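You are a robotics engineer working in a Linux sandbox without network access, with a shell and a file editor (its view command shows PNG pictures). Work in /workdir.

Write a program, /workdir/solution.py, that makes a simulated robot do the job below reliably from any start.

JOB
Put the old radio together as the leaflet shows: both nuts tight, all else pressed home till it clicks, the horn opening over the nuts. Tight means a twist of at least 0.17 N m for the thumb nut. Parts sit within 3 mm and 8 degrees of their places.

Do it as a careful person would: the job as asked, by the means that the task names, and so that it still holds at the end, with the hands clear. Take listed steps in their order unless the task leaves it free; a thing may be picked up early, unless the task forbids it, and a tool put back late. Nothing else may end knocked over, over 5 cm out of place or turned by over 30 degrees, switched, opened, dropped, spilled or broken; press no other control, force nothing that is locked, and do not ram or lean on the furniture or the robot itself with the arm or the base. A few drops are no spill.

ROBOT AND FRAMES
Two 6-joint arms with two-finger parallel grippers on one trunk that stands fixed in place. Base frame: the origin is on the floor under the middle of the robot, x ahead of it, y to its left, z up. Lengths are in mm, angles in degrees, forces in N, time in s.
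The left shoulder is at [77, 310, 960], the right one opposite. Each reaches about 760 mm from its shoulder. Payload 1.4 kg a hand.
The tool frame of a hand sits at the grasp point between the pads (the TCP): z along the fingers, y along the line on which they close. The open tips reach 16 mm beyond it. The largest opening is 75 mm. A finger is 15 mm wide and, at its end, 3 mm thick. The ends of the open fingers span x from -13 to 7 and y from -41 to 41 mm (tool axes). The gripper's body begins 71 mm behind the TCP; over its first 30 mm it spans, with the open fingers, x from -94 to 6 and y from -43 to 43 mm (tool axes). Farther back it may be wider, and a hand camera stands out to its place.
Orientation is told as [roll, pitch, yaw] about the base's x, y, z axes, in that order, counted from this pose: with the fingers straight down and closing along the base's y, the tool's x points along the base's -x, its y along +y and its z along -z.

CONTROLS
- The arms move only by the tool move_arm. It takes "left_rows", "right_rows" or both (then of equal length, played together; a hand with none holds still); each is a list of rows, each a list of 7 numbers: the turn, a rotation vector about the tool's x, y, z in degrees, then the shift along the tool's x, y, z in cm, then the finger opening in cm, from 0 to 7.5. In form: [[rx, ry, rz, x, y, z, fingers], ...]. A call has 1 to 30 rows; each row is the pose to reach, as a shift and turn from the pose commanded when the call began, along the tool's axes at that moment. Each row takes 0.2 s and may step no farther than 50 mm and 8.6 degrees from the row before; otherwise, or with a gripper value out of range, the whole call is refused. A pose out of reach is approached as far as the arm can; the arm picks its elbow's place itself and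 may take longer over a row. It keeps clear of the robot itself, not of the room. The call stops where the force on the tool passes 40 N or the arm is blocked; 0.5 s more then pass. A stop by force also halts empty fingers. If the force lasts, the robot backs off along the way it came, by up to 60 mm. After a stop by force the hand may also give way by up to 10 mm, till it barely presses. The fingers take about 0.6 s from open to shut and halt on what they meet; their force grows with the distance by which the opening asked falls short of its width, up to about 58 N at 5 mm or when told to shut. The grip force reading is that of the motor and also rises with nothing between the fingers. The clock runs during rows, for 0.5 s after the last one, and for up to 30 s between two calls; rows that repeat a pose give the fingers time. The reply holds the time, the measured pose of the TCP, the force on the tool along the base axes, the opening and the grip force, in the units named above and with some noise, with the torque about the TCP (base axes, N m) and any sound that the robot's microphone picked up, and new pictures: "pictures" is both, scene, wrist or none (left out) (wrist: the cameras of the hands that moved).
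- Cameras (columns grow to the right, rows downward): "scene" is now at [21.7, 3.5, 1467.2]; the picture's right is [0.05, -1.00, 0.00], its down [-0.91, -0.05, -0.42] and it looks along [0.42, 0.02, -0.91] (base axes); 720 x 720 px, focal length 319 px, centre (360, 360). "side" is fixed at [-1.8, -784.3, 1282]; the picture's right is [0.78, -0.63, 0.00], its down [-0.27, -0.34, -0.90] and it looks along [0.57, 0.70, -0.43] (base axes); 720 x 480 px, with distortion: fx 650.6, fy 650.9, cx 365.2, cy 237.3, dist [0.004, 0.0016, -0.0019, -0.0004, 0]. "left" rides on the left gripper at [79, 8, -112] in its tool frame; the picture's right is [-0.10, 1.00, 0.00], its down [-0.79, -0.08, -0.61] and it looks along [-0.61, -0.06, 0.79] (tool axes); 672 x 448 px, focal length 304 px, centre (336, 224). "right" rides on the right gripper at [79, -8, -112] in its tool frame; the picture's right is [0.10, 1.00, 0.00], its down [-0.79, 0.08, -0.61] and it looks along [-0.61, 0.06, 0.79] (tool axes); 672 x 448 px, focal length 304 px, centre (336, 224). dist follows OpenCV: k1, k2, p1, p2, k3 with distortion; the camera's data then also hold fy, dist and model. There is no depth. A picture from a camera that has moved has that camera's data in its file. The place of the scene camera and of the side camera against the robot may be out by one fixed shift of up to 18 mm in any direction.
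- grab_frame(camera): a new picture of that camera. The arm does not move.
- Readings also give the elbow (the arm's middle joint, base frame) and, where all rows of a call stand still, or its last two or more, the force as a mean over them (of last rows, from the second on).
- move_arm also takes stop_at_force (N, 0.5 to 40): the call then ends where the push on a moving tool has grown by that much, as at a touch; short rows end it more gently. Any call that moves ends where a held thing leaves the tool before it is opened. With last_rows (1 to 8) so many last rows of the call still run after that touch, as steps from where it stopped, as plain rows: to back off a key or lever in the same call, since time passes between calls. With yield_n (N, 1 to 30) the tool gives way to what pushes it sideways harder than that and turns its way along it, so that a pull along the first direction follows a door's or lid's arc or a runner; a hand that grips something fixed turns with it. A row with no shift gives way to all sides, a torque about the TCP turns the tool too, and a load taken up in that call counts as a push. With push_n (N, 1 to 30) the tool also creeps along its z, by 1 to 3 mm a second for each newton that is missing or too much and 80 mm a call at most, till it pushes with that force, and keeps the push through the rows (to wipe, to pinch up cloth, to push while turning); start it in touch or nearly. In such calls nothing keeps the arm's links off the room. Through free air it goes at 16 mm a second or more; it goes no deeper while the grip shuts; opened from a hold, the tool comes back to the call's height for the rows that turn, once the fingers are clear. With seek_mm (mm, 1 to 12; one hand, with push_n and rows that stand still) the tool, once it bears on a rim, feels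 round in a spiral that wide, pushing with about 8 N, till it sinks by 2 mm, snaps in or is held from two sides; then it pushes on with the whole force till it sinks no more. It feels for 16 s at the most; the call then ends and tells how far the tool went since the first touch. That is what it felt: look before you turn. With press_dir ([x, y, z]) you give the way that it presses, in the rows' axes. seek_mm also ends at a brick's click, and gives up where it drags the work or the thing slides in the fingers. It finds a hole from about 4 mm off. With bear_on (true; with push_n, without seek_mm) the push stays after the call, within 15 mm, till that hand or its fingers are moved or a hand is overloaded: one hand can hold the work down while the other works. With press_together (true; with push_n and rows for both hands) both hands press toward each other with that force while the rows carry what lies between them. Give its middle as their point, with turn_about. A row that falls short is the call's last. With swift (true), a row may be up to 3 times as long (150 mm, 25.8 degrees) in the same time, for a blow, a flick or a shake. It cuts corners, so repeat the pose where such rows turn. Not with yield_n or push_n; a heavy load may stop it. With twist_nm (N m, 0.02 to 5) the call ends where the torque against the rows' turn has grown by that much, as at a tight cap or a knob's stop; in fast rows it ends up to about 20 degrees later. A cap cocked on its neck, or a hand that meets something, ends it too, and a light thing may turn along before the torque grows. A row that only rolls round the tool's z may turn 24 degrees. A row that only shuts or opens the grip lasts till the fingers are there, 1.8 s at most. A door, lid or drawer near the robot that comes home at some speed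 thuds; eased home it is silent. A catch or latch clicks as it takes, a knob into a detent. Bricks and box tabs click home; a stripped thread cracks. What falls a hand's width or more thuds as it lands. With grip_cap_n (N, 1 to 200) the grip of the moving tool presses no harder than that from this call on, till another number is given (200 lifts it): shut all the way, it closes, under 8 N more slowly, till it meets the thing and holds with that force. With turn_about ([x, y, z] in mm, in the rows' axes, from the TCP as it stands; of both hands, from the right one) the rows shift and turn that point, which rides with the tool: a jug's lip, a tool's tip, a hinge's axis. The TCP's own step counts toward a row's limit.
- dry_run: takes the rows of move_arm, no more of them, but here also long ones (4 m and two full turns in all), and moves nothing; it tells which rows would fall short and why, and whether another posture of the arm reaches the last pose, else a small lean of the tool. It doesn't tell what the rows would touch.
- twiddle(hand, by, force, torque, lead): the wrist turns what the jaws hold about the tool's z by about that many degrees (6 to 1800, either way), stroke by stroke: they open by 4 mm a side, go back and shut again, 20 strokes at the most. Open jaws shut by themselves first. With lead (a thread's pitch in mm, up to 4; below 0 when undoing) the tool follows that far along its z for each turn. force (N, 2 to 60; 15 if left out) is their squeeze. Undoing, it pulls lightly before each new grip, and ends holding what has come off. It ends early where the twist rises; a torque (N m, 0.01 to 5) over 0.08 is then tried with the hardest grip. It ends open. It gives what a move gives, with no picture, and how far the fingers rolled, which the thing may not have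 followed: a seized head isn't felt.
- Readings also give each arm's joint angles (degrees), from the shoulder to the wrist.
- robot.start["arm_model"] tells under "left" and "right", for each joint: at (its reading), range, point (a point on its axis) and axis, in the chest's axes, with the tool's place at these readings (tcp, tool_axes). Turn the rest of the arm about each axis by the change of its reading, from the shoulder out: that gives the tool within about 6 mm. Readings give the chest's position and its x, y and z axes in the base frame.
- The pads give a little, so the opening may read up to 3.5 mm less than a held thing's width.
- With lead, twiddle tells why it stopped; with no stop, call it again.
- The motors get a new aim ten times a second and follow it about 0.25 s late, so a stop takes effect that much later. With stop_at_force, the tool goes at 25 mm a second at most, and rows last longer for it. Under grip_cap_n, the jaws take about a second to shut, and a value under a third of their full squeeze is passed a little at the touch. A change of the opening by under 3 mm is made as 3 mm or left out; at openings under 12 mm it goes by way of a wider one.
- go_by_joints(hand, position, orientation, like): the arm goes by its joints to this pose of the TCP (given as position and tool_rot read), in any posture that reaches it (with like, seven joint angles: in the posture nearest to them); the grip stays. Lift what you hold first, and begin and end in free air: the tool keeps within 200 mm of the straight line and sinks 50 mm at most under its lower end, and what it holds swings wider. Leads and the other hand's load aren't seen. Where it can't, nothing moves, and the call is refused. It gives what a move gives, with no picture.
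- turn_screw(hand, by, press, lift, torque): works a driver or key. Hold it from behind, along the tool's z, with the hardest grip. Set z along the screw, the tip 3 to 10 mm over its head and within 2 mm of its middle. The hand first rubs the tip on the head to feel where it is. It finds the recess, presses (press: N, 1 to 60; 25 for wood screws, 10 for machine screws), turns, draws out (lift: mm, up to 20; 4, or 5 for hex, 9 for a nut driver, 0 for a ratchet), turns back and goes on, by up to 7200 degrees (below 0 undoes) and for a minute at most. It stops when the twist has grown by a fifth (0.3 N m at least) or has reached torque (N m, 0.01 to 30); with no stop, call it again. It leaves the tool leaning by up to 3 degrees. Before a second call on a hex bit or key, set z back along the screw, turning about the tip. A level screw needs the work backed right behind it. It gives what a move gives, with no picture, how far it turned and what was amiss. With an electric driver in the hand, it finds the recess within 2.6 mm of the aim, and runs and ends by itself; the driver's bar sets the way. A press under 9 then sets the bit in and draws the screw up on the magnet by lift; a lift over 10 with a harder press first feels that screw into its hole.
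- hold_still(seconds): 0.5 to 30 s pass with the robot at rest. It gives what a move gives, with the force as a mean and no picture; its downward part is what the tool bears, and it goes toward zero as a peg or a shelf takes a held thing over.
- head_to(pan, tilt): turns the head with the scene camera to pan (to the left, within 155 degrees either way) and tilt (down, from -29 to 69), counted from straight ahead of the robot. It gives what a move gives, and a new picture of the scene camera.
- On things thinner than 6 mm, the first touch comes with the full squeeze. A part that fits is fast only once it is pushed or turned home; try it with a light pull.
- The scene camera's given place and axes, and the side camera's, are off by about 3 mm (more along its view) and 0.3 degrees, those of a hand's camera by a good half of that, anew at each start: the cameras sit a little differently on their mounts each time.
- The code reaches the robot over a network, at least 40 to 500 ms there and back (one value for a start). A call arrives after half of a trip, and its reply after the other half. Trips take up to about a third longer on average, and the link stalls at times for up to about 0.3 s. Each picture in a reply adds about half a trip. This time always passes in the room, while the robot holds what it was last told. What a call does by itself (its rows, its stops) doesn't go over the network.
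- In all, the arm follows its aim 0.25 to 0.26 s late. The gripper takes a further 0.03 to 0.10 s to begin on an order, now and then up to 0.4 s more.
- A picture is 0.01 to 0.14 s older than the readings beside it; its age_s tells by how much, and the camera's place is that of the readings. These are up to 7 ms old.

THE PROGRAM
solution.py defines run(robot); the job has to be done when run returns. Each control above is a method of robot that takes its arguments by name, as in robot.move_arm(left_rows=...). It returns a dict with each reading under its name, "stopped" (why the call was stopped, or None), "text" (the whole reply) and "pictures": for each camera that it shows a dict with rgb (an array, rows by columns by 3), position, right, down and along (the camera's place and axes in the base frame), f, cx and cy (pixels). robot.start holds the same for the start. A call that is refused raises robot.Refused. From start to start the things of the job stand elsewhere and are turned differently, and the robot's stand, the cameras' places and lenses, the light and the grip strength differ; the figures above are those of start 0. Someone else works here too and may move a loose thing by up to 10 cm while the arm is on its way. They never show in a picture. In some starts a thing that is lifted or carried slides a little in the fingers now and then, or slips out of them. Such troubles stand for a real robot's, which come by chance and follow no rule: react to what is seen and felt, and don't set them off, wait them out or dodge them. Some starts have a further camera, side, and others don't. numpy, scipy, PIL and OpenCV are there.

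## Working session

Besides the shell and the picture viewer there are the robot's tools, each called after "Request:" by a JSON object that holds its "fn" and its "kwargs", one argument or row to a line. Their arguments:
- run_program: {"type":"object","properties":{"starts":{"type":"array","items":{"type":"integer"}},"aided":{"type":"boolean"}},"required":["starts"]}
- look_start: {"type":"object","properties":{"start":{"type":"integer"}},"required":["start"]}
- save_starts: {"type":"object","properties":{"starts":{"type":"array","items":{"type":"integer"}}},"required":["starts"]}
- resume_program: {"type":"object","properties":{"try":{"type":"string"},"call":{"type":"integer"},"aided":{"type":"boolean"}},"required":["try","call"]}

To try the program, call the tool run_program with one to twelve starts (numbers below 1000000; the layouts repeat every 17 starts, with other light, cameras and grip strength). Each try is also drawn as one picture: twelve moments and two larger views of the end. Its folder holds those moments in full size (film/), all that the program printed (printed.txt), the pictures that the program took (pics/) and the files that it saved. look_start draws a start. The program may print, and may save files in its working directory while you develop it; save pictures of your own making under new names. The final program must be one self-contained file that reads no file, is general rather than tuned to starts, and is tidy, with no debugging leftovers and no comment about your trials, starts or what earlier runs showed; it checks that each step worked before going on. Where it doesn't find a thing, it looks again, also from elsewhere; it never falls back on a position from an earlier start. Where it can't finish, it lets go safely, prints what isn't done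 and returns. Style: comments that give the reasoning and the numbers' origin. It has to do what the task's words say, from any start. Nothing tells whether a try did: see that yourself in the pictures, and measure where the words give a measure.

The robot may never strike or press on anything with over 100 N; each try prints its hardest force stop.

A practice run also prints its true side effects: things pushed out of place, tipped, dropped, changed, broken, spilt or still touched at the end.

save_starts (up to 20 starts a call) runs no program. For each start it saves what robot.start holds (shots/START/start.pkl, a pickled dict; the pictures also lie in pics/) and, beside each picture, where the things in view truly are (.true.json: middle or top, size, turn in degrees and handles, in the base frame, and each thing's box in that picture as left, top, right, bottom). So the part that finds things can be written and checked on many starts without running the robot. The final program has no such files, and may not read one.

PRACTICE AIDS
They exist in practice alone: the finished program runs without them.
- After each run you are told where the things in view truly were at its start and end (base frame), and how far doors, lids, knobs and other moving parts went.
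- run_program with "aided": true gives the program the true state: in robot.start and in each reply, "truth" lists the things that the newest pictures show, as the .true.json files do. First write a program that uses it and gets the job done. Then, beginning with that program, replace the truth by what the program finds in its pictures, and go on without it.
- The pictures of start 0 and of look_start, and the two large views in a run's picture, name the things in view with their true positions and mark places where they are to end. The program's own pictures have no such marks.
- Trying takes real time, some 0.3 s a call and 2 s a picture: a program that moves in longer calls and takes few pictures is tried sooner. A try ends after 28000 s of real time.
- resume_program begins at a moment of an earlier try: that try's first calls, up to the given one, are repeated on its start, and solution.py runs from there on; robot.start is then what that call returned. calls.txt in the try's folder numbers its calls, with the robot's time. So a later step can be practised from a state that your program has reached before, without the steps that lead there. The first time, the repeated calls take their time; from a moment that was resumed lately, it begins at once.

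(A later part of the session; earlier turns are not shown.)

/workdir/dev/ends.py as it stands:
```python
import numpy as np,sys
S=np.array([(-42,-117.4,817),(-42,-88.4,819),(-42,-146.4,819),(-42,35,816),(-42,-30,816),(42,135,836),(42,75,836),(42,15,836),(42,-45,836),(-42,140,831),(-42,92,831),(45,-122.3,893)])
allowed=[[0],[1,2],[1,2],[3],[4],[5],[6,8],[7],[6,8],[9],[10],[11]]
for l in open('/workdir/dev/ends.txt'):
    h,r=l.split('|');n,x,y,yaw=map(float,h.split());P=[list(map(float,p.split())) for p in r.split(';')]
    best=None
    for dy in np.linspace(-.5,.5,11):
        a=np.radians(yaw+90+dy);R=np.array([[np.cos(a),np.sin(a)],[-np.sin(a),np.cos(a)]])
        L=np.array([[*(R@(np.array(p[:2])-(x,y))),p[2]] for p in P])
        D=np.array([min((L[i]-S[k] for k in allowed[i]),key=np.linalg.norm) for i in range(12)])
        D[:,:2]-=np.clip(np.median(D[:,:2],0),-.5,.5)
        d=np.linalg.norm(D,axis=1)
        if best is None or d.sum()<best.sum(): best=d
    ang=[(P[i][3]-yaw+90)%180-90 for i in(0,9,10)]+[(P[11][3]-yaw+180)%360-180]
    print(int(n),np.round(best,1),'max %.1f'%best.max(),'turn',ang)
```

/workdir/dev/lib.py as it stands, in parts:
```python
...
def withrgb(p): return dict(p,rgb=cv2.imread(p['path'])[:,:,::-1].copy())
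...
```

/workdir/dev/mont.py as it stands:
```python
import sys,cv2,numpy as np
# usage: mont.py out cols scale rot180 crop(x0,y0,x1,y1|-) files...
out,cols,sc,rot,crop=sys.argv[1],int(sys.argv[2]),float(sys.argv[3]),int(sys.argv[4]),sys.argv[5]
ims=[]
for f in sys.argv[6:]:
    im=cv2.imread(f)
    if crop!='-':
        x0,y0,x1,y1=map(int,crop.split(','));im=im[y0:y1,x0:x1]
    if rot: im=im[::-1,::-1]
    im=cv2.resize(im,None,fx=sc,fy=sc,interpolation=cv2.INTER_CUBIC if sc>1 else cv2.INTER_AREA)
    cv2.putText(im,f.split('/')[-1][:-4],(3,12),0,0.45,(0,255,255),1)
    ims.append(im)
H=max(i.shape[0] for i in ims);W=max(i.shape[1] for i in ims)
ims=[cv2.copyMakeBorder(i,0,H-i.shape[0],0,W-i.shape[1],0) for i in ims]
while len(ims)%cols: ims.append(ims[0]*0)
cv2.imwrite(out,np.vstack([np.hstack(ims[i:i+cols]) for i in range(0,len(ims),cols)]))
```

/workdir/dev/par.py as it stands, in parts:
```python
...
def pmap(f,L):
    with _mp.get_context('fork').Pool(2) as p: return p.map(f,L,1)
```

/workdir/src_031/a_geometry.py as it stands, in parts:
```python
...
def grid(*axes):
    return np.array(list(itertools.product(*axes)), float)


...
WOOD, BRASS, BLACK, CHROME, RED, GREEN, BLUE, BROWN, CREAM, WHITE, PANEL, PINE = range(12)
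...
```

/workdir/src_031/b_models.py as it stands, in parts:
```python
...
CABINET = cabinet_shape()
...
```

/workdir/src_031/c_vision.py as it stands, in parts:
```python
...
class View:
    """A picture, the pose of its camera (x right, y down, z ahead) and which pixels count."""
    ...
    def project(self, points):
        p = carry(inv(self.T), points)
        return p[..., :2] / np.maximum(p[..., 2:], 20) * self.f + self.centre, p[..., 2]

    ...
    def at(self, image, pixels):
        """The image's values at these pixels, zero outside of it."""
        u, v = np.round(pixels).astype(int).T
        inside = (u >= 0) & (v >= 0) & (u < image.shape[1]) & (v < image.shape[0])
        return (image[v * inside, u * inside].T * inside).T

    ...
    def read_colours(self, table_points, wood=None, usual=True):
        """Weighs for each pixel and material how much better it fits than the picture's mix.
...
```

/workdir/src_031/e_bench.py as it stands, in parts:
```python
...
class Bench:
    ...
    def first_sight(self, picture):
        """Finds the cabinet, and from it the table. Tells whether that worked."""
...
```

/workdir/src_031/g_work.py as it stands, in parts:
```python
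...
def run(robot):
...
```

Request:
{"fn": "run_program", "kwargs": {
  "starts": [108,109,110,111,113,118,120,121]
}}

```text
start 108: the program ran to its end; ended at 1052 s after 398 calls; force stops 0; side effects: none; picture: runs/031_start108/film.png
truly, at the start (base frame, mm): radio cabinet middle [535.0, -40.0, 779.0], turned -90.0 degrees; brass link middle [381.0, -191.0, 749.0], turned 171.0 degrees; thumb nut middle [387.0, -47.0, 748.0], turned -85.0 degrees; thumb nut middle [368.0, -282.0, 748.0], turned -75.0 degrees; radio knob middle [431.0, -282.0, 751.0], turned -95.0 degrees; radio knob middle [406.0, -421.0, 751.0], turned 54.0 degrees; radio valve middle [618.0, 204.0, 757.0], turned 76.0 degrees; radio valve middle [404.0, 95.0, 757.0], turned 49.0 degrees; radio valve middle [333.0, 302.0, 757.0], turned -159.0 degrees; radio valve middle [347.0, 177.0, 757.0], turned -106.0 degrees; tuning coil middle [555.0, 326.0, 748.0], turned -75.0 degrees; tuning coil middle [416.0, 375.0, 748.0], turned -75.0 degrees; speaker horn middle [509.0, -380.0, 841.0], turned -89.0 degrees; coil holder middle [420.0, 245.0, 750.0], turned -90.0 degrees
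truly, at the end (base frame, mm): radio cabinet middle [535.0, -40.0, 779.0], turned -90.0 degrees; brass link middle [494.0, -158.0, 817.0], turned 90.0 degrees; thumb nut middle [493.0, -128.0, 819.0], turned -82.0 degrees; thumb nut middle [493.0, -186.0, 819.0], turned -39.0 degrees; radio knob middle [493.0, -5.0, 816.0], turned 49.0 degrees; radio knob middle [493.0, -70.0, 816.0], turned -72.0 degrees; radio valve middle [642.0, 299.0, 757.0], turned 0.0 degrees; radio valve middle [404.0, 95.0, 757.0], turned 49.0 degrees; radio valve middle [333.0, 302.0, 757.0], turned -159.0 degrees; radio valve middle [347.0, 177.0, 757.0], turned -106.0 degrees; tuning coil middle [555.0, 326.0, 748.0], turned -75.0 degrees; tuning coil middle [416.0, 375.0, 748.0], turned -75.0 degrees; speaker horn middle [509.0, -380.0, 841.0], turned -89.0 degrees; coil holder middle [420.0, 245.0, 750.0], turned -90.0 degrees
red valve: it is not where it was
red valve: no hand can take it as it lies
red valve: no hand can take it as it lies
red valve: no hand can take it as it lies
red valve: no hand can take it as it lies
Not fitted: red valve, silver valve, gold valve, silver valve, blue coil, green coil, horn.

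start 109: the program ran to its end; ended at 1895 s after 748 calls; force stops 0; side effects: none; picture: runs/031_start109/film.png
truly, at the start (base frame, mm): radio cabinet middle [586.0, 13.0, 779.0], turned -89.0 degrees; brass link middle [386.0, -116.0, 749.0], turned -97.0 degrees; thumb nut middle [654.0, -226.0, 748.0], turned 16.0 degrees; thumb nut middle [407.0, -330.0, 748.0], turned -11.0 degrees; radio knob middle [408.0, 58.0, 751.0], turned 45.0 degrees; radio knob middle [420.0, -278.0, 751.0], turned -141.0 degrees; radio valve middle [541.0, 440.0, 757.0], turned 35.0 degrees; radio valve middle [423.0, 138.0, 757.0], turned -18.0 degrees; radio valve middle [382.0, 319.0, 757.0], turned 28.0 degrees; radio valve middle [441.0, 426.0, 757.0], turned 86.0 degrees; tuning coil middle [563.0, 294.0, 748.0], turned -120.0 degrees; tuning coil middle [413.0, 223.0, 748.0], turned -90.0 degrees; speaker horn middle [605.0, -375.0, 789.0], turned 139.0 degrees; coil holder middle [470.0, 295.0, 750.0], turned -90.0 degrees
truly, at the end (base frame, mm): radio cabinet middle [586.0, 12.0, 779.0], turned -89.0 degrees; brass link middle [545.0, -106.0, 817.0], turned 91.0 degrees; thumb nut middle [546.0, -134.0, 819.0], turned 62.0 degrees; thumb nut middle [545.0, -76.0, 819.0], turned -90.0 degrees; radio knob middle [543.0, 47.0, 816.0], turned 3.0 degrees; radio knob middle [544.0, -18.0, 816.0], turned -37.0 degrees; radio valve middle [626.0, 147.0, 836.0], turned 106.0 degrees; radio valve middle [628.0, -32.0, 836.0], turned -179.0 degrees; radio valve middle [629.0, 28.0, 836.0], turned 167.0 degrees; radio valve middle [627.0, 88.0, 836.0], turned -167.0 degrees; tuning coil middle [542.0, 152.0, 831.0], turned 91.0 degrees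; tuning coil middle [542.0, 104.0, 831.0], turned 91.0 degrees; speaker horn middle [633.0, -109.0, 893.0], turned -89.0 degrees
link: it is not where it was
The radio is put together.

start 110: the program ran to its end; ended at 1555 s after 696 calls; force stops 0; side effects: none; picture: runs/031_start110/film.png
truly, at the start (base frame, mm): radio cabinet middle [535.0, 10.0, 779.0], turned -90.0 degrees; brass link middle [373.0, 14.0, 749.0], turned -174.0 degrees; thumb nut middle [449.0, -330.0, 748.0], turned -177.0 degrees; thumb nut middle [363.0, -156.0, 748.0], turned -176.0 degrees; radio knob middle [352.0, -363.0, 751.0], turned 16.0 degrees; radio knob middle [412.0, -158.0, 751.0], turned 87.0 degrees; radio valve middle [424.0, 437.0, 757.0], turned 133.0 degrees; radio valve middle [395.0, -73.0, 757.0], turned -71.0 degrees; radio valve middle [360.0, 121.0, 757.0], turned -69.0 degrees; radio valve middle [571.0, 430.0, 757.0], turned 7.0 degrees; tuning coil middle [573.0, 311.0, 748.0], turned -90.0 degrees; tuning coil middle [340.0, 267.0, 748.0], turned 82.0 degrees; speaker horn middle [560.0, -384.0, 789.0], turned 158.0 degrees; coil holder middle [420.0, 295.0, 750.0], turned -90.0 degrees
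truly, at the end (base frame, mm): radio cabinet middle [535.0, 9.0, 779.0], turned -90.0 degrees; brass link middle [493.0, -108.0, 817.0], turned 90.0 degrees; thumb nut middle [493.0, -79.0, 819.0], turned -115.0 degrees; thumb nut middle [493.0, -137.0, 819.0], turned -87.0 degrees; radio knob middle [493.0, 44.0, 816.0], turned -12.0 degrees; radio knob middle [493.0, -21.0, 816.0], turned 107.0 degrees; radio valve middle [577.0, 143.0, 836.0], turned 102.0 degrees; radio valve middle [578.0, 84.0, 836.0], turned -178.0 degrees; radio valve middle [576.0, 25.0, 836.0], turned 120.0 degrees; radio valve middle [578.0, -36.0, 836.0], turned 149.0 degrees; tuning coil middle [493.0, 149.0, 831.0], turned 90.0 degrees; tuning coil middle [493.0, 101.0, 831.0], turned 90.0 degrees; speaker horn middle [581.0, -112.0, 893.0], turned -87.0 degrees; coil holder middle [420.0, 295.0, 750.0], turned -90.0 degrees
thumb nut: the way is out of reach
thumb nut: the way is out of reach
gold valve: the fingers met something
The radio is put together.

start 111: the program ran to its end; ended at 1399 s after 646 calls; force stops 0; side effects: none; picture: runs/031_start111/film.png
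truly, at the start (base frame, mm): radio cabinet middle [534.0, -13.0, 779.0], turned -89.0 degrees; brass link middle [438.0, -306.0, 749.0], turned -132.0 degrees; thumb nut middle [400.0, 49.0, 748.0], turned 100.0 degrees; thumb nut middle [365.0, -28.0, 748.0], turned 162.0 degrees; radio knob middle [376.0, -121.0, 751.0], turned -45.0 degrees; radio knob middle [454.0, -408.0, 751.0], turned -45.0 degrees; radio valve middle [517.0, 345.0, 757.0], turned 146.0 degrees; radio valve middle [558.0, 262.0, 757.0], turned -99.0 degrees; radio valve middle [348.0, 286.0, 757.0], turned -107.0 degrees; radio valve middle [338.0, 134.0, 757.0], turned 165.0 degrees; tuning coil middle [448.0, 433.0, 748.0], turned 80.0 degrees; tuning coil middle [611.0, 260.0, 748.0], turned 57.0 degrees; speaker horn middle [585.0, -293.0, 841.0], turned -115.0 degrees; coil holder middle [420.0, 295.0, 750.0], turned -90.0 degrees
truly, at the end (base frame, mm): radio cabinet middle [533.0, -13.0, 779.0], turned -89.0 degrees; brass link middle [494.0, -132.0, 817.0], turned -89.0 degrees; thumb nut middle [495.0, -160.0, 819.0], turned 124.0 degrees; thumb nut middle [493.0, -102.0, 819.0], turned 172.0 degrees; radio knob middle [491.0, 21.0, 816.0], turned -26.0 degrees; radio knob middle [492.0, -44.0, 816.0], turned 80.0 degrees; radio valve middle [573.0, 121.0, 836.0], turned 119.0 degrees; radio valve middle [577.0, -57.0, 836.0], turned -161.0 degrees; radio valve middle [576.0, 3.0, 836.0], turned -165.0 degrees; radio valve middle [573.0, 63.0, 836.0], turned -175.0 degrees; tuning coil middle [488.0, 126.0, 831.0], turned 91.0 degrees; tuning coil middle [489.0, 78.0, 831.0], turned 92.0 degrees; speaker horn middle [582.0, -134.0, 893.0], turned -89.0 degrees; coil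 holder middle [420.0, 295.0, 750.0], turned -90.0 degrees
The radio is put together.

start 113: the program ran to its end; ended at 1881 s after 961 calls; force stops 0; side effects: none; picture: runs/031_start113/film.png
truly, at the start (base frame, mm): radio cabinet middle [585.0, 60.0, 779.0], turned -90.0 degrees; brass link middle [567.0, -196.0, 749.0], turned 160.0 degrees; thumb nut middle [415.0, 57.0, 748.0], turned 31.0 degrees; thumb nut middle [440.0, -65.0, 748.0], turned -102.0 degrees; radio knob middle [431.0, -249.0, 751.0], turned -61.0 degrees; radio knob middle [388.0, -160.0, 751.0], turned -99.0 degrees; radio valve middle [379.0, 325.0, 757.0], turned -15.0 degrees; radio valve middle [441.0, 491.0, 757.0], turned 163.0 degrees; radio valve middle [432.0, 125.0, 756.0], turned -159.0 degrees; radio valve middle [625.0, 311.0, 757.0], turned 108.0 degrees; tuning coil middle [468.0, 239.0, 755.0], turned 61.0 degrees; tuning coil middle [434.0, 191.0, 748.0], turned -118.0 degrees; speaker horn middle [608.0, -344.0, 789.0], turned 0.0 degrees; coil holder middle [470.0, 345.0, 750.0], turned -90.0 degrees
truly, at the end (base frame, mm): radio cabinet middle [584.0, 59.0, 779.0], turned -90.0 degrees; brass link middle [541.0, -58.0, 817.0], turned 89.0 degrees; thumb nut middle [541.0, -28.0, 819.0], turned 15.0 degrees; thumb nut middle [541.0, -86.0, 819.0], turned -126.0 degrees; radio knob middle [542.0, 95.0, 816.0], turned -67.0 degrees; radio knob middle [542.0, 30.0, 816.0], turned -74.0 degrees; radio valve middle [627.0, 194.0, 836.0], turned 106.0 degrees; radio valve middle [627.0, 134.0, 836.0], turned -152.0 degrees; radio valve middle [627.0, 74.0, 836.0], turned -157.0 degrees; radio valve middle [626.0, 15.0, 836.0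], turned 167.0 degrees; tuning coil middle [543.0, 200.0, 831.0], turned 90.0 degrees; tuning coil middle [543.0, 152.0, 831.0], turned 90.0 degrees; speaker horn middle [629.0, -63.0, 893.0], turned -91.0 degrees; coil holder middle [470.0, 345.0, 750.0], turned -90.0 degrees
brown knob: it is not where it was
The radio is put together.

start 118: the program ran to its end; ended at 1393 s after 647 calls; force stops 0; side effects: none; picture: runs/031_start118/film.png
truly, at the start (base frame, mm): radio cabinet middle [535.0, 10.0, 779.0], turned -90.0 degrees; brass link middle [373.0, -64.0, 749.0], turned -95.0 degrees; thumb nut middle [360.0, -232.0, 748.0], turned -17.0 degrees; thumb nut middle [459.0, -304.0, 748.0], turned -122.0 degrees; radio knob middle [466.0, -221.0, 751.0], turned 19.0 degrees; radio knob middle [407.0, -364.0, 751.0], turned -7.0 degrees; radio valve middle [602.0, 311.0, 757.0], turned -122.0 degrees; radio valve middle [472.0, 453.0, 757.0], turned 110.0 degrees; radio valve middle [568.0, 423.0, 757.0], turned -32.0 degrees; radio valve middle [378.0, 101.0, 757.0], turned 50.0 degrees; tuning coil middle [346.0, 339.0, 748.0], turned -90.0 degrees; tuning coil middle [387.0, 178.0, 748.0], turned 177.0 degrees; speaker horn middle [570.0, -282.0, 841.0], turned -101.0 degrees; coil holder middle [420.0, 295.0, 750.0], turned -90.0 degrees
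truly, at the end (base frame, mm): radio cabinet middle [533.0, 10.0, 779.0], turned -91.0 degrees; brass link middle [490.0, -107.0, 817.0], turned -90.0 degrees; thumb nut middle [490.0, -78.0, 819.0], turned 36.0 degrees; thumb nut middle [489.0, -136.0, 819.0], turned -121.0 degrees; radio knob middle [491.0, 45.0, 816.0], turned 88.0 degrees; radio knob middle [491.0, -20.0, 816.0], turned 54.0 degrees; radio valve middle [577.0, 144.0, 836.0], turned 115.0 degrees; radio valve middle [576.0, 85.0, 836.0], turned -148.0 degrees; radio valve middle [576.0, 24.0, 836.0], turned 166.0 degrees; radio valve middle [575.0, -35.0, 836.0], turned 176.0 degrees; tuning coil middle [493.0, 150.0, 831.0], turned 89.0 degrees; tuning coil middle [492.0, 102.0, 831.0], turned 89.0 degrees; speaker horn middle [578.0, -113.0, 893.0], turned -91.0 degrees; coil holder middle [420.0, 295.0, 750.0], turned -90.0 degrees
The radio is put together.

start 120: the program ran to its end; ended at 1591 s after 663 calls; force stops 1, the hardest at 40 N; side effects: none; picture: runs/031_start120/film.png
truly, at the start (base frame, mm): radio cabinet middle [535.0, -40.0, 779.0], turned -90.0 degrees; brass link middle [376.0, -220.0, 749.0], turned 138.0 degrees; thumb nut middle [429.0, -310.0, 748.0], turned 24.0 degrees; thumb nut middle [374.0, -372.0, 748.0], turned -30.0 degrees; radio knob middle [439.0, -378.0, 751.0], turned -9.0 degrees; radio knob middle [534.0, -460.0, 751.0], turned 21.0 degrees; radio valve middle [549.0, 323.0, 756.0], turned -124.0 degrees; radio valve middle [609.0, 372.0, 756.0], turned -42.0 degrees; radio valve middle [545.0, 163.0, 757.0], turned -115.0 degrees; radio valve middle [329.0, 203.0, 757.0], turned -101.0 degrees; tuning coil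 middle [380.0, 21.0, 748.0], turned -112.0 degrees; tuning coil middle [509.0, 214.0, 758.0], turned -113.0 degrees; speaker horn middle [564.0, -332.0, 841.0], turned -118.0 degrees; coil holder middle [430.0, 240.0, 750.0], turned -80.0 degrees
truly, at the end (base frame, mm): radio cabinet middle [535.0, -40.0, 779.0], turned -90.0 degrees; brass link middle [492.0, -158.0, 817.0], turned 90.0 degrees; thumb nut middle [492.0, -186.0, 819.0], turned 79.0 degrees; thumb nut middle [492.0, -128.0, 819.0], turned -9.0 degrees; radio knob middle [493.0, -5.0, 816.0], turned 10.0 degrees; radio knob middle [493.0, -70.0, 816.0], turned 120.0 degrees; radio valve middle [577.0, 94.0, 836.0], turned 115.0 degrees; radio valve middle [576.0, -85.0, 836.0], turned 174.0 degrees; radio valve middle [578.0, -25.0, 836.0], turned -62.0 degrees; radio valve middle [577.0, 35.0, 836.0], turned -171.0 degrees; tuning coil middle [493.0, 100.0, 831.0], turned 90.0 degrees; tuning coil middle [493.0, 52.0, 831.0], turned -90.0 degrees; speaker horn middle [580.0, -162.0, 893.0], turned -89.0 degrees
The radio is put together.

start 121: the program ran to its end; ended at 1753 s after 852 calls; force stops 0; side effects: none; picture: runs/031_start121/film.png
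truly, at the start (base frame, mm): radio cabinet middle [533.0, 34.0, 779.0], turned 88.0 degrees; brass link middle [384.0, -111.0, 749.0], turned 39.0 degrees; thumb nut middle [364.0, -177.0, 748.0], turned 101.0 degrees; thumb nut middle [439.0, -265.0, 748.0], turned 51.0 degrees; radio knob middle [376.0, 38.0, 751.0], turned -134.0 degrees; radio knob middle [388.0, -280.0, 751.0], turned -3.0 degrees; radio valve middle [608.0, 280.0, 783.0], turned -76.0 degrees; radio valve middle [515.0, 278.0, 757.0], turned -178.0 degrees; radio valve middle [372.0, 204.0, 757.0], turned 175.0 degrees; radio valve middle [555.0, 408.0, 757.0], turned -122.0 degrees; tuning coil middle [358.0, 345.0, 748.0], turned -98.0 degrees; tuning coil middle [394.0, 123.0, 748.0], turned -24.0 degrees; speaker horn middle [583.0, -358.0, 789.0], turned 175.0 degrees; coil holder middle [420.0, 295.0, 750.0], turned -90.0 degrees
truly, at the end (base frame, mm): radio cabinet middle [533.0, 35.0, 779.0], turned 88.0 degrees; brass link middle [579.0, 151.0, 817.0], turned 88.0 degrees; thumb nut middle [578.0, 121.0, 819.0], turned -145.0 degrees; thumb nut middle [579.0, 179.0, 819.0], turned 161.0 degrees; radio knob middle [574.0, -2.0, 816.0], turned -83.0 degrees; radio knob middle [576.0, 63.0, 816.0], turned 80.0 degrees; radio valve middle [487.0, -99.0, 836.0], turned -53.0 degrees; radio valve middle [492.0, 80.0, 836.0], turned 119.0 degrees; radio valve middle [490.0, 20.0, 836.0], turned 81.0 degrees; radio valve middle [488.0, -40.0, 836.0], turned 103.0 degrees; tuning coil middle [571.0, -106.0, 831.0], turned -92.0 degrees; tuning coil middle [572.0, -59.0, 831.0], turned -91.0 degrees; speaker horn middle [491.0, 158.0, 893.0], turned 87.0 degrees; coil holder middle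 [420.0, 295.0, 750.0], turned -90.0 degrees
thumb nut: it is not where it was
The radio is put together.
```

```bash
cd /workdir && cp dev/ends.txt dev/ends_030.txt && cat > dev/ends.txt <<'EOF'
109 586 12 -89 | 545 -106 817 91; 546 -134 819; 545 -76 819; 543 47 816; 544 -18 816; 626 147 836; 628 -32 836; 629 28 836; 627 88 836; 542 152 831 91; 542 104 831 91; 633 -109 893 -89
110 535 9 -90 | 493 -108 817 90; 493 -79 819; 493 -137 819; 493 44 816; 493 -21 816; 577 143 836; 578 84 836; 576 25 836; 578 -36 836; 493 149 831 90; 493 101 831 90; 581 -112 893 -87
111 533 -13 -89 | 494 -132 817 -89; 495 -160 819; 493 -102 819; 491 21 816; 492 -44 816; 573 121 836; 577 -57 836; 576 3 836; 573 63 836; 488 126 831 91; 489 78 831 92; 582 -134 893 -89
113 584 59 -90 | 541 -58 817 89; 541 -28 819; 541 -86 819; 542 95 816; 542 30 816; 627 194 836; 627 134 836; 627 74 836; 626 15 836; 543 200 831 90; 543 152 831 90; 629 -63 893 -91
118 533 10 -91 | 490 -107 817 -90; 490 -78 819; 489 -136 819; 491 45 816; 491 -20 816; 577 144 836; 576 85 836; 576 24 836; 575 -35 836; 493 150 831 89; 492 102 831 89; 578 -113 893 -91
120 535 -40 -90 | 492 -158 817 90; 492 -186 819; 492 -128 819; 493 -5 816; 493 -70 816; 577 94 836; 576 -85 836; 578 -25 836; 577 35 836; 493 100 831 90; 493 52 831 -90; 580 -162 893 -89
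121 533 35 88 | 579 151 817 88; 578 121 819; 579 179 819; 574 -2 816; 576 63 816; 487 -99 836; 492 80 836; 490 20 836; 488 -40 836; 571 -106 831 -92; 572 -59 831 -91; 491 158 893 87
EOF
python dev/ends.py; ls runs/031_start108/pics/*.png | tail -14 | tr '\n' ' '; python dev/mont.py v/m.png 3 0.9 0 - $(ls runs/031_start108/pics/*.png | tail -6)
```

```text
109 [0.6 0.7 0.5 0.3 0.  1.  0.2 1.5 0.2 0.  0.6 0.9] max 1.5 turn [0.0, 0.0, 0.0, 0.0]
110 [0.4 0.4 0.4 0.  0.  1.  1.  1.4 1.  0.  0.  1.6] max 1.6 turn [0.0, 0.0, 0.0, 3.0]
111 [0.7 0.4 0.7 0.4 0.2 2.2 0.5 1.  0.6 0.  0.2 0.6] max 2.2 turn [0.0, 0.0, 1.0, 0.0]
113 [0.5 0.7 0.5 0.6 0.1 0.4 0.2 0.7 0.9 0.5 0.1 0.9] max 0.9 turn [-1.0, 0.0, 0.0, -1.0]
118 [0.2 0.3 0.6 0.8 0.2 0.2 0.9 0.5 0.9 0.2 0.5 1.2] max 1.2 turn [1.0, 0.0, 0.0, 0.0]
120 [0.9 0.6 0.7 0.2 0.3 0.9 0.7 1.2 0.1 0.1 0.1 0.6] max 1.2 turn [0.0, 0.0, 0.0, 1.0]
121 [0.8 0.8 0.6 0.3 0.4 0.2 0.8 0.9 1.  0.7 0.3 0.5] max 1.0 turn [0.0, 0.0, 1.0, -1.0]
runs/031_start108/pics/425_left.png runs/031_start108/pics/427_left.png runs/031_start108/pics/429_scene.png runs/031_start108/pics/431_left.png runs/031_start108/pics/433_scene.png runs/031_start108/pics/434_scene.png runs/031_start108/pics/436_left.png runs/031_start108/pics/438_scene.png runs/031_start108/pics/439_scene.png runs/031_start108/pics/441_left.png runs/031_start108/pics/443_scene.png runs/031_start108/pics/444_scene.png runs/031_start108/pics/446_left.png runs/031_start108/pics/448_scene.png 
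```

View /workdir/v/m.png

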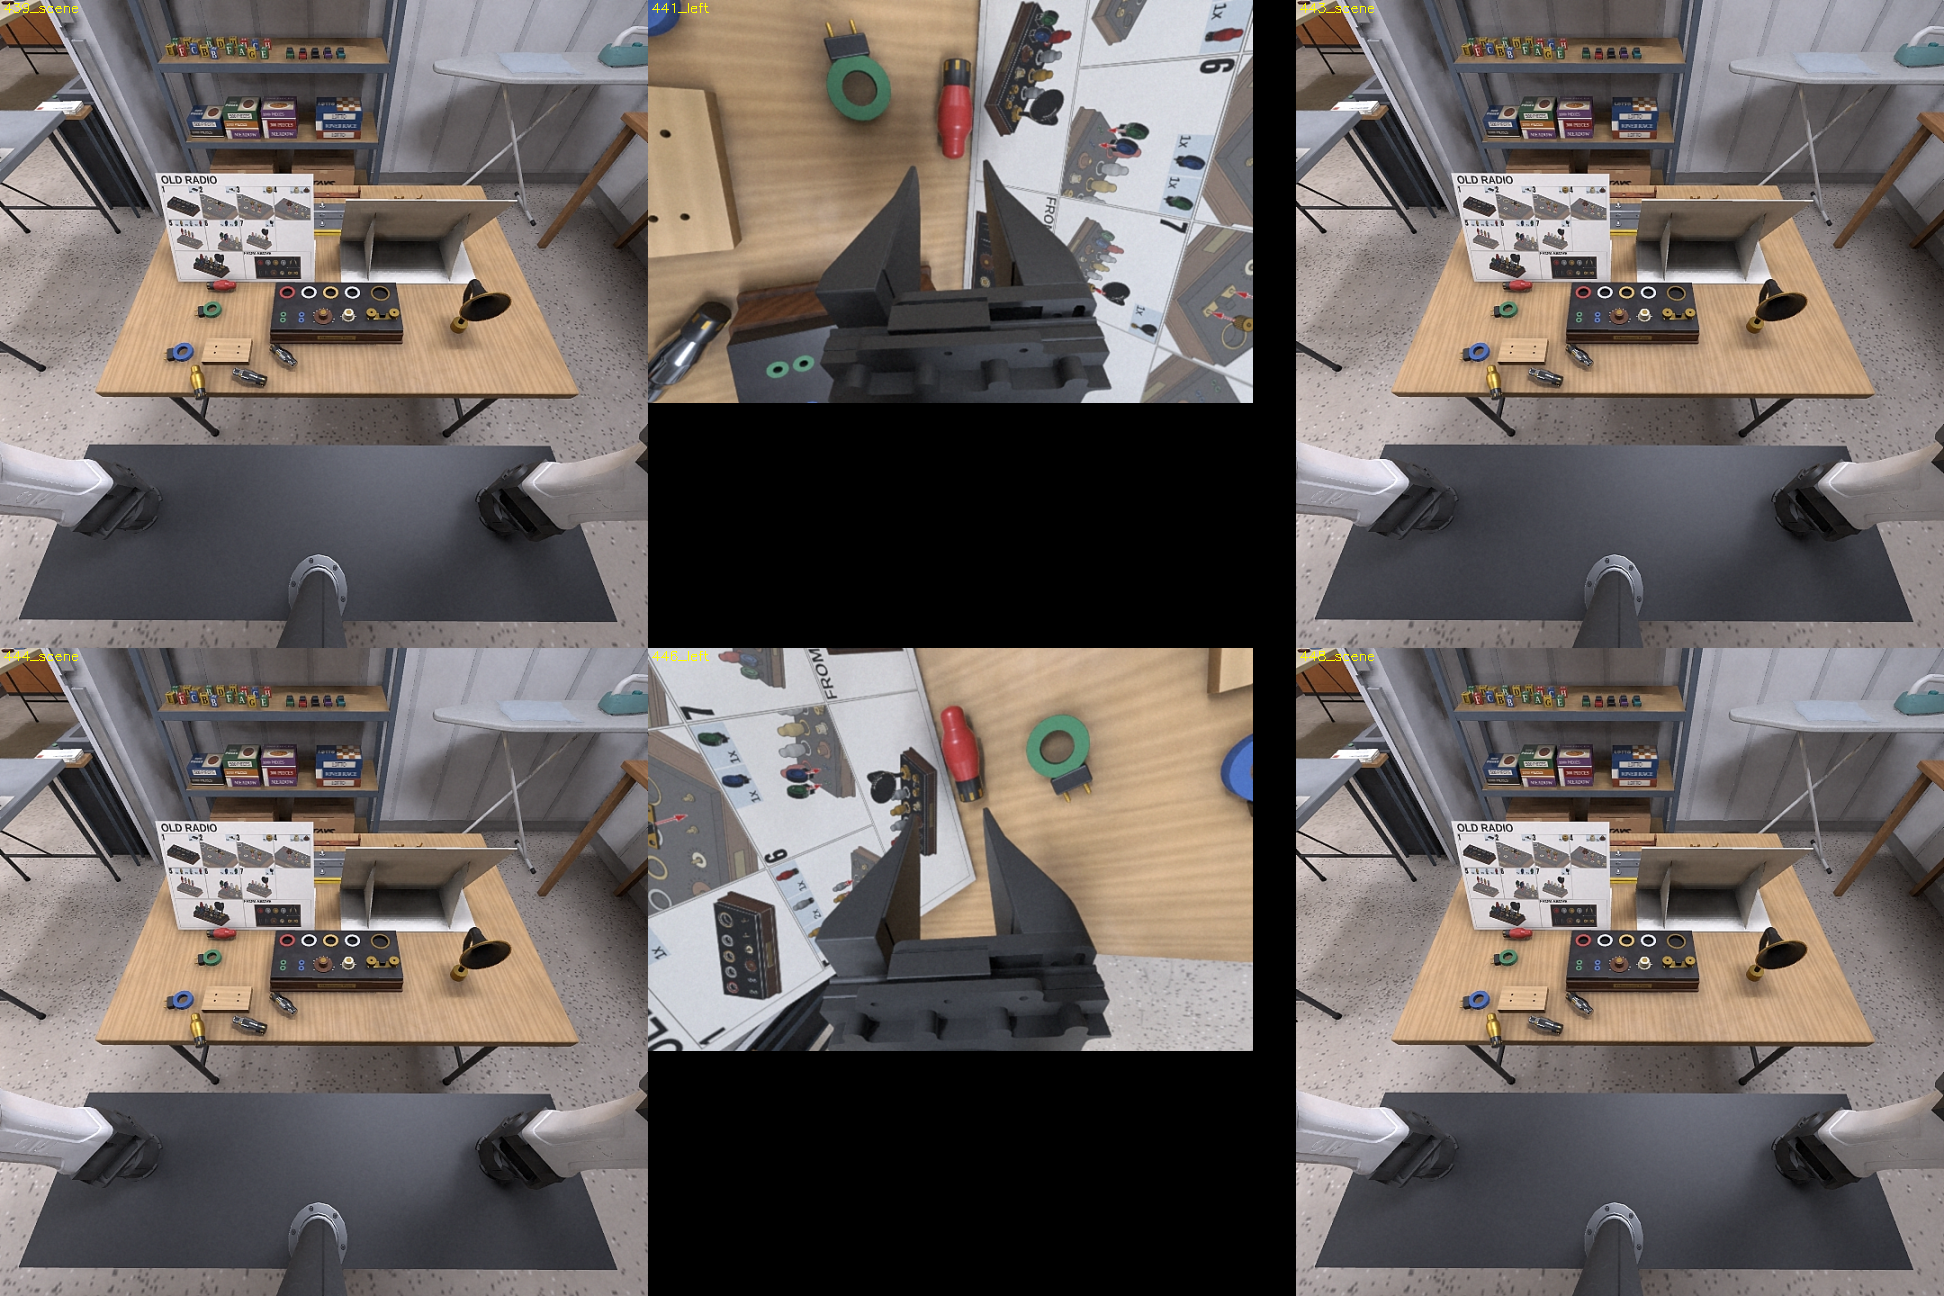

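```bash
cd /workdir && cat > dev/t58.py <<'EOF'
"""where the wood ends behind the cabinet"""
import os;os.environ['OMP_NUM_THREADS']='1';os.environ['OPENBLAS_NUM_THREADS']='1'
exec(open('/workdir/dev/lib.py').read());from par import pmap
import json
def first_pic(run):
    f=[f for f in sorted(glob.glob(run+'/pics/*_scene.json')) if '000_' not in f][0];j=json.load(open(f));j['path']=f[:-4]+'png';return withrgb(j)
def one(run):
    p=first_pic(run);b=Bench();b.first_sight(p);v=View(p);v.T=b.head_error@v.T
    v.read_colours(grid(range(330, 650, 15), range(-450, 450, 15), [740]))
    back=b.cabinet[0,3]+CABINET.high[0];xs=np.arange(10,90,1.);ys=np.arange(-480,481,30)
    pts=grid(back+xs,ys,[b.table]);w=v.at(v.evidence[WOOD],v.project(pts)[0]).reshape(len(xs),-1)>-0.5
    print(run[-3:],'L%2d'%(int(run.split('start')[1])%17),b.cabinet[:2,3].round(),' '.join('%2.0f'%x for x in (w.sum(0)+10)),flush=True)
if __name__=='__main__': pmap(one,sorted(glob.glob('runs/03[01]_*')))
EOF
python dev/t58.py
```

```text
101 L16 [535.  23.] 90 90 54 11 19 38 15 14 41 41 41 10 14 22 10 10 10 52 10 10 10 10 22 21 43 43 43 39 25 43 43 43 51
100 L15 [544.  66.] 90 90 90 90 44 44 40 40 40 39 39 39 39 18 10 10 10 10 52 22 10 10 10 17 10 34 23 14 38 38 38 36 21
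102 L 0 [592. -45.] 10 21 41 41 41 41 41 41 41 25 10 10 10 10 44 22 10 15 10 18 10 29 29 22 29 26 29 32 32 62 90 90 90
103 L 1 [534. -32.] 90 22 14 10 10 13 39 39 39 10 17 21 10 10 10 61 24 17 10 10 17 19 38 38 34 34 34 30 27 10 70 90 90
105 L 3 [536. -24.] 36 36 14 10 27 38 38 37 37 10 27 15 10 10 10 24 67 50 10 10 19 10 36 36 36 36 40 36 36 36 36 36 74
104 L 2 [531.  27.] 85 90 10 22 20 34 34 40 40 41 41 10 10 10 10 10 55 10 10 10 17 10 10 10 38 38 14 42 46 46 49 53 90
106 L 4 [582. -99.] 41 18 22 57 37 41 37 26 17 10 10 10 11 21 10 17 10 18 10 40 40 40 32 36 40 40 32 43 90 90 90 90 90
107 L 5 [541. -95.] 15 15 10 19 39 39 39 10 18 10 10 10 10 62 10 10 10 10 10 38 38 36 42 42 46 46 46 43 65 90 90 90 90
109 L 7 [590.  21.] 90 90 37 10 11 32 41 36 36 36 36 10 10 14 10 10 10 23 32 10 10 10 18 31 45 50 50 50 49 49 49 54 90
108 L 6 [544. -32.] 45 10 41 40 40 40 40 40 40 10 10 21 10 10 10 67 65 10 10 20 17 10 36 21 25 46 49 45 45 45 45 49 90
110 L 8 [540.  -1.] 90 80 19 19 42 42 42 38 42 42 10 17 18 10 10 10 53 57 10 10 10 19 10 43 43 43 43 43 43 43 43 43 83
111 L 9 [530. -16.] 90 90 59 10 10 10 10 42 42 42 17 16 10 10 10 10 70 55 10 10 10 10 30 30 30 14 30 34 37 37 41 41 43
113 L11 [581.  66.] 90 90 79 83 39 39 39 39 39 40 40 40 40 12 10 10 10 10 49 60 10 10 10 21 10 29 32 32 36 36 36 40 40
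118 L16 [537.   2.] 90 90 19 10 17 10 13 42 42 42 10 21 20 10 10 10 69 45 10 24 10 17 10 43 43 43 43 30 43 43 43 43 90
120 L 1 [540. -46.] 40 13 15 14 10 36 40 39 35 26 19 10 10 10 59 24 10 10 10 17 10 39 39 34 34 34 29 29 19 26 75 90 90
121 L 2 [531.  34.] 86 90 34 23 23 29 34 39 39 40 40 25 10 10 10 10 56 10 10 10 10 10 10 10 41 41 10 45 46 46 50 54 90
```

```bash
cd /workdir && awk '{d=$2-p; p=$2; printf "%s:%.1f%s ", $1, d, ($4=="grab_frame"?"g":"")}' runs/031_start120/calls.txt | tr ' ' '\n' | tail -50 | tr '\n' ' '; echo; grep -v "s move_arm$\|s grab_frame$" runs/031_start120/calls.txt | head
```

```text
614:1.7 615:1.6 616:1.7 617:1.6 618:2.0 619:1.7 620:1.8 621:1.9 622:5.9 623:0.3g 624:5.2 625:0.3g 626:8.5 627:0.3g 628:3.0 629:1.8 630:1.8 631:1.8 632:0.3g 633:3.6 634:1.6 635:0.3g 636:5.7 637:0.3g 638:3.7 639:0.2g 640:4.2 641:0.3g 642:3.6 643:0.3g 644:4.4 645:1.6 646:0.3g 647:3.7 648:0.3g 649:2.6 650:1.6 651:1.6 652:1.7 653:1.6 654:1.6 655:1.6 656:1.7 657:1.7 658:2.2 659:1.6 660:1.9 661:2.6 662:5.4 663:4.1 
3 7.7 s head_to
```

```bash
cd /workdir && for r in runs/03[01]_*; do echo -n "$r L$(( ${r##*start} % 17 )): "; awk '{d=$2-p; p=$2; printf "%.1f%s ", d, ($4=="grab_frame"?"g":"")}' $r/calls.txt | tr ' ' '\n' | tail -9 | tr '\n' ' '; echo; done; grep -l "stopped\|Stopped" runs/02[2-8]_*/log.txt | wc -l; grep -h -i "stop" runs/02[2-8]_*/log.txt | grep -v twist | cut -c1-220 | head -20
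```

```text
runs/030_start100 L15: 1.5 1.5 1.5 2.0 1.5 1.7 2.1 4.7 4.3 
runs/030_start101 L16: 1.4 1.4 1.5 2.0 1.4 1.5 2.2 4.4 4.0 
runs/030_start102 L0: 1.5 1.5 1.4 1.7 1.5 1.7 2.2 5.3 4.1 
runs/030_start103 L1: 1.6 1.7 2.4 1.7 2.3 2.5 4.9 1.5 4.1 
runs/030_start104 L2: 1.4 1.4 1.5 1.7 1.5 1.2 2.0 5.3 6.4 
runs/030_start105 L3: 1.8 1.9 1.9 1.8 2.4 1.9 1.5 2.6 4.3 
runs/030_start106 L4: 1.4 1.4 1.3 1.6 1.4 1.2 1.9 4.8 4.0 
runs/030_start107 L5: 1.5 1.5 1.5 1.7 1.5 1.4 2.1 2.5 3.9 
runs/031_start108 L6: 7.0 0.3g 6.4 0.3g 4.9g 5.4 0.3g 5.2 0.4g 
runs/031_start109 L7: 1.8 1.8 1.8 1.9 1.9 1.6 2.1 5.0 4.6 
runs/031_start110 L8: 1.4 1.5 1.5 1.8 1.5 1.3 1.8 4.3 4.2 
runs/031_start111 L9: 1.4 1.4 1.5 2.0 1.5 1.3 2.4 4.9 3.8 
runs/031_start113 L11: 1.4 1.5 1.4 1.6 1.5 1.2 2.2 4.6 4.4 
runs/031_start118 L16: 1.4 1.5 1.4 2.0 1.4 1.2 2.2 4.9 4.0 
runs/031_start120 L1: 1.6 1.7 1.7 2.2 1.6 1.9 2.6 5.4 4.1 
runs/031_start121 L2: 1.3 1.4 1.4 1.7 1.4 1.1 2.2 4.6 6.4 
24
 429.6   call 159 STOPPED stopped in row 3 (right hand): the torque grew by the amount asked; the commanded pose is now the measured one
 438.9   call 165 STOPPED stopped in row 3 (right hand): the torque grew by the amount asked; the commanded pose is now the measured one
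 720.7   call 277 STOPPED stopped in row 18 (right hand): the torque grew by the amount asked; the commanded pose is now the measured one
 817.3   call 305 STOPPED stopped in row 26 (right hand): the torque grew by the amount asked; the commanded pose is now the measured one
 829.5   call 311 STOPPED stopped in row 3 (right hand): the torque grew by the amount asked; the commanded pose is now the measured one
 676.4   call 286 STOPPED stopped in row 3 (left hand): the torque grew by the amount asked; the commanded pose is now the measured one
 692.4   call 292 STOPPED stopped in row 6 (left hand): the torque grew by the amount asked; the commanded pose is now the measured one
 946.0   call 397 STOPPED stopped in row 7 (right hand): the torque grew by the amount asked; the commanded pose is now the measured one
1028.5   call 427 STOPPED stopped in row 19 (right hand): the torque grew by the amount asked; the commanded pose is now the measured one
1101.7   call 455 STOPPED stopped in row 4 (right hand): the torque grew by the amount asked; the commanded pose is now the measured one
1113.6   call 461 STOPPED stopped in row 6 (right hand): the torque grew by the amount asked; the commanded pose is now the measured one
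 387.9   call 152 STOPPED stopped in row 27 (right hand): the torque grew by the amount asked; the commanded pose is now the measured one
 397.0   call 160 STOPPED stopped in row 3 (right hand): the torque grew by the amount asked; the commanded pose is now the measured one
 406.7   call 166 STOPPED stopped in row 3 (right hand): the torque grew by the amount asked; the commanded pose is now the measured one
 523.9   call 220 STOPPED stopped in row 22 (right hand): the torque grew by the amount asked; the commanded pose is now the measured one
 599.1   call 252 STOPPED stopped in row 25 (right hand): the torque grew by the amount asked; the commanded pose is now the measured one
 707.4   call 292 STOPPED stopped in row 14 (right hand): the torque grew by the amount asked; the commanded pose is now the measured one
 717.3   call 298 STOPPED stopped in row 3 (right hand): the torque grew by the amount asked; the commanded pose is now the measured one
 738.4   call 313 STOPPED stopped in row 4 (right hand): the torque grew by the amount asked; the commanded pose is now the measured one
 397.5   call 154 STOPPED stopped in row 26 (left hand): the torque grew by the amount asked; the commanded pose is now the measured one
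```

```bash
cd /workdir && grep -B3 -A1 "STOPPED" runs/02[2-8]_*/log.txt | grep -B3 -A1 "STOPPED" | python -c "
import sys
L=sys.stdin.read().split('\n')
for i,l in enumerate(L):
    if 'STOPPED' in l and 'torque grew' not in l: print(L[i-1][:150]);print('   >>',l[:250])
" | head -50
```

```text
runs/023_start47/log.txt- 938.3    held #159 0.95 114.56 [553.  351.9 802.7] z [-0.93, 0.35, 0.09]
   >> runs/023_start47/log.txt: 940.8   call 403 STOPPED stopped in row 5 (left hand): the held thing left the tool; the commanded pose is now the measured one
runs/023_start47/log.txt-1388.5    held #301 0.50 61.94 [385.3 144.3 801.2] z [-0.95, 0.31, 0.06]
   >> runs/023_start47/log.txt:1390.8   call 576 STOPPED stopped in row 7 (left hand): the held thing left the tool; the commanded pose is now the measured one
runs/023_start47/log.txt-1700.2    held #460 0.86 228.13 [585.5 571.4 796.4] z [-0.22, -0.98, -0.02]
   >> runs/023_start47/log.txt:1703.0   call 714 STOPPED stopped in row 13 (left hand): the held thing left the tool; the commanded pose is now the measured one
runs/023_start47/log.txt-1808.2   gripped left gap 31.2 blue coil 32
   >> runs/023_start47/log.txt:1809.1   call 766 STOPPED stopped in row 5 (left hand): the held thing left the tool; the commanded pose is now the measured one
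runs/025_start49/log.txt-1796.4    held #524 0.12 529.68 [ 431.4 -252.5  724.1] z [0.53, 0.03, 0.84]
   >> runs/025_start49/log.txt:1798.8   call 665 STOPPED stopped in row 3 (right hand): the held thing left the tool; the commanded pose is now the measured one
runs/025_start59/log.txt-1452.4   at grip blue coil [-0.9  0.   2.8] [ 0.  -0.4  0.4]
   >> runs/025_start59/log.txt:1452.8   call 621 STOPPED stopped in row 1 (left hand): the force on the tool passed its limit at 40 N (the readings are from after the stop); the commanded pose is now the measured one
runs/025_start59/log.txt-1475.9   at grip blue coil [-1.1 -0.9  2. ] [ 0.3 -0.7  0.5]
   >> runs/025_start59/log.txt:1476.5   call 632 STOPPED stopped in row 1 (left hand): the force on the tool passed its limit at 40 N (the readings are from after the stop); the commanded pose is now the measured one
runs/026_start50/log.txt-1676.3   gripped left gap 31.5 silver valve 33.00
   >> runs/026_start50/log.txt:1678.6   call 468 STOPPED stopped in row 5 (left hand): the held thing left the tool; the commanded pose is now the measured one
runs/026_start51/log.txt-2700.2   gripped left gap 50.0 blue coil 51
   >> runs/026_start51/log.txt:2703.3   call 659 STOPPED stopped in row 6 (left hand): the held thing left the tool; the commanded pose is now the measured one
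runs/026_start51/log.txt-2789.7    held #616 0.87 328.43 [518.3 414.1 789.2] z [-0.77, 0.64, -0.02]
   >> runs/026_start51/log.txt:2802.3   call 687 STOPPED stopped in row 28 (left hand): the held thing left the tool; the commanded pose is now the measured one
runs/026_start52/log.txt- 214.2   gripped right gap 22.3 thumb nut 24.80
   >> runs/026_start52/log.txt: 216.3   call 66 STOPPED stopped in row 6 (right hand): the held thing left the tool; the commanded pose is now the measured one
runs/026_start53/log.txt- 286.9    held #122 0.71 41.72 [561.5 108.1 849.4] z [-0.04, -0.05, 1.0]
   >> runs/026_start53/log.txt: 291.9   call 86 STOPPED stopped in row 3 (right hand): the force on the tool passed its limit at 40 N (the readings are from after the stop); the commanded pose is now the measured one
runs/026_start53/log.txt- 297.6    held #131 0.75 36.06 [544.9  99.8 858.6] z [-0.02, -0.11, 0.99]
   >> runs/026_start53/log.txt: 303.5   call 89 STOPPED stopped in row 3 (right hand): the force on the tool passed its limit at 40 N (the readings are from after the stop); the commanded pose is now the measured one
runs/026_start53/log.txt- 308.1    held #140 0.75 35.56 [529.5  94.7 868.1] z [-0.04, -0.15, 0.99]
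   >> runs/026_start53/log.txt: 312.8   call 92 STOPPED stopped in row 4 (right hand): the force on the tool passed its limit at 40 N (the readings are from after the stop); the commanded pose is now the measured one
runs/026_start53/log.txt- 330.7   slid [ 0.6  1.4 -0.3] [8.2 8.5 0.3]
   >> runs/026_start53/log.txt: 338.3   call 97 STOPPED stopped in row 6 (right hand): the force on the tool changed by as much as was asked; the commanded pose now lies on the row's line, as far along as the tool got
runs/026_start53/log.txt: 338.3   call 97 STOPPED stopped in row 6 (right hand): the force on the tool changed by as much as was asked; the commanded 
   >> runs/026_start53/log.txt: 344.5   call 98 STOPPED stopped in row 5 (right hand): the force on the tool changed by as much as was asked; the commanded pose now lies on the row's line, as far along as the tool got
runs/026_start53/log.txt-8956.4    held #6403 0.56 539.66 [590.6 109.  786.9] z [-0.2, 0.93, 0.32]
   >> runs/026_start53/log.txt:8961.4   call 1991 STOPPED stopped in row 5 (left hand): the force on the tool changed by as much as was asked; the commanded pose now lies on the row's line, as far along as the tool got
runs/026_start62/log.txt-1185.2    held #138 0.91 56.01 [445.6 -64.1 783.3] z [-0.01, -0.0, 1.0]
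   >> runs/026_start62/log.txt:1188.3   call 358 STOPPED stopped in row 6 (right hand): the held thing left the tool; the commanded pose is now the measured one
runs/028_start79/log.txt-1411.6    held #150 0.94 55.75 [432.8 -71.4 777.8] z [0.01, -0.0, 1.0]
   >> runs/028_start79/log.txt:1413.7   call 475 STOPPED stopped in row 6 (right hand): the held thing left the tool; the commanded pose is now the measured one
```

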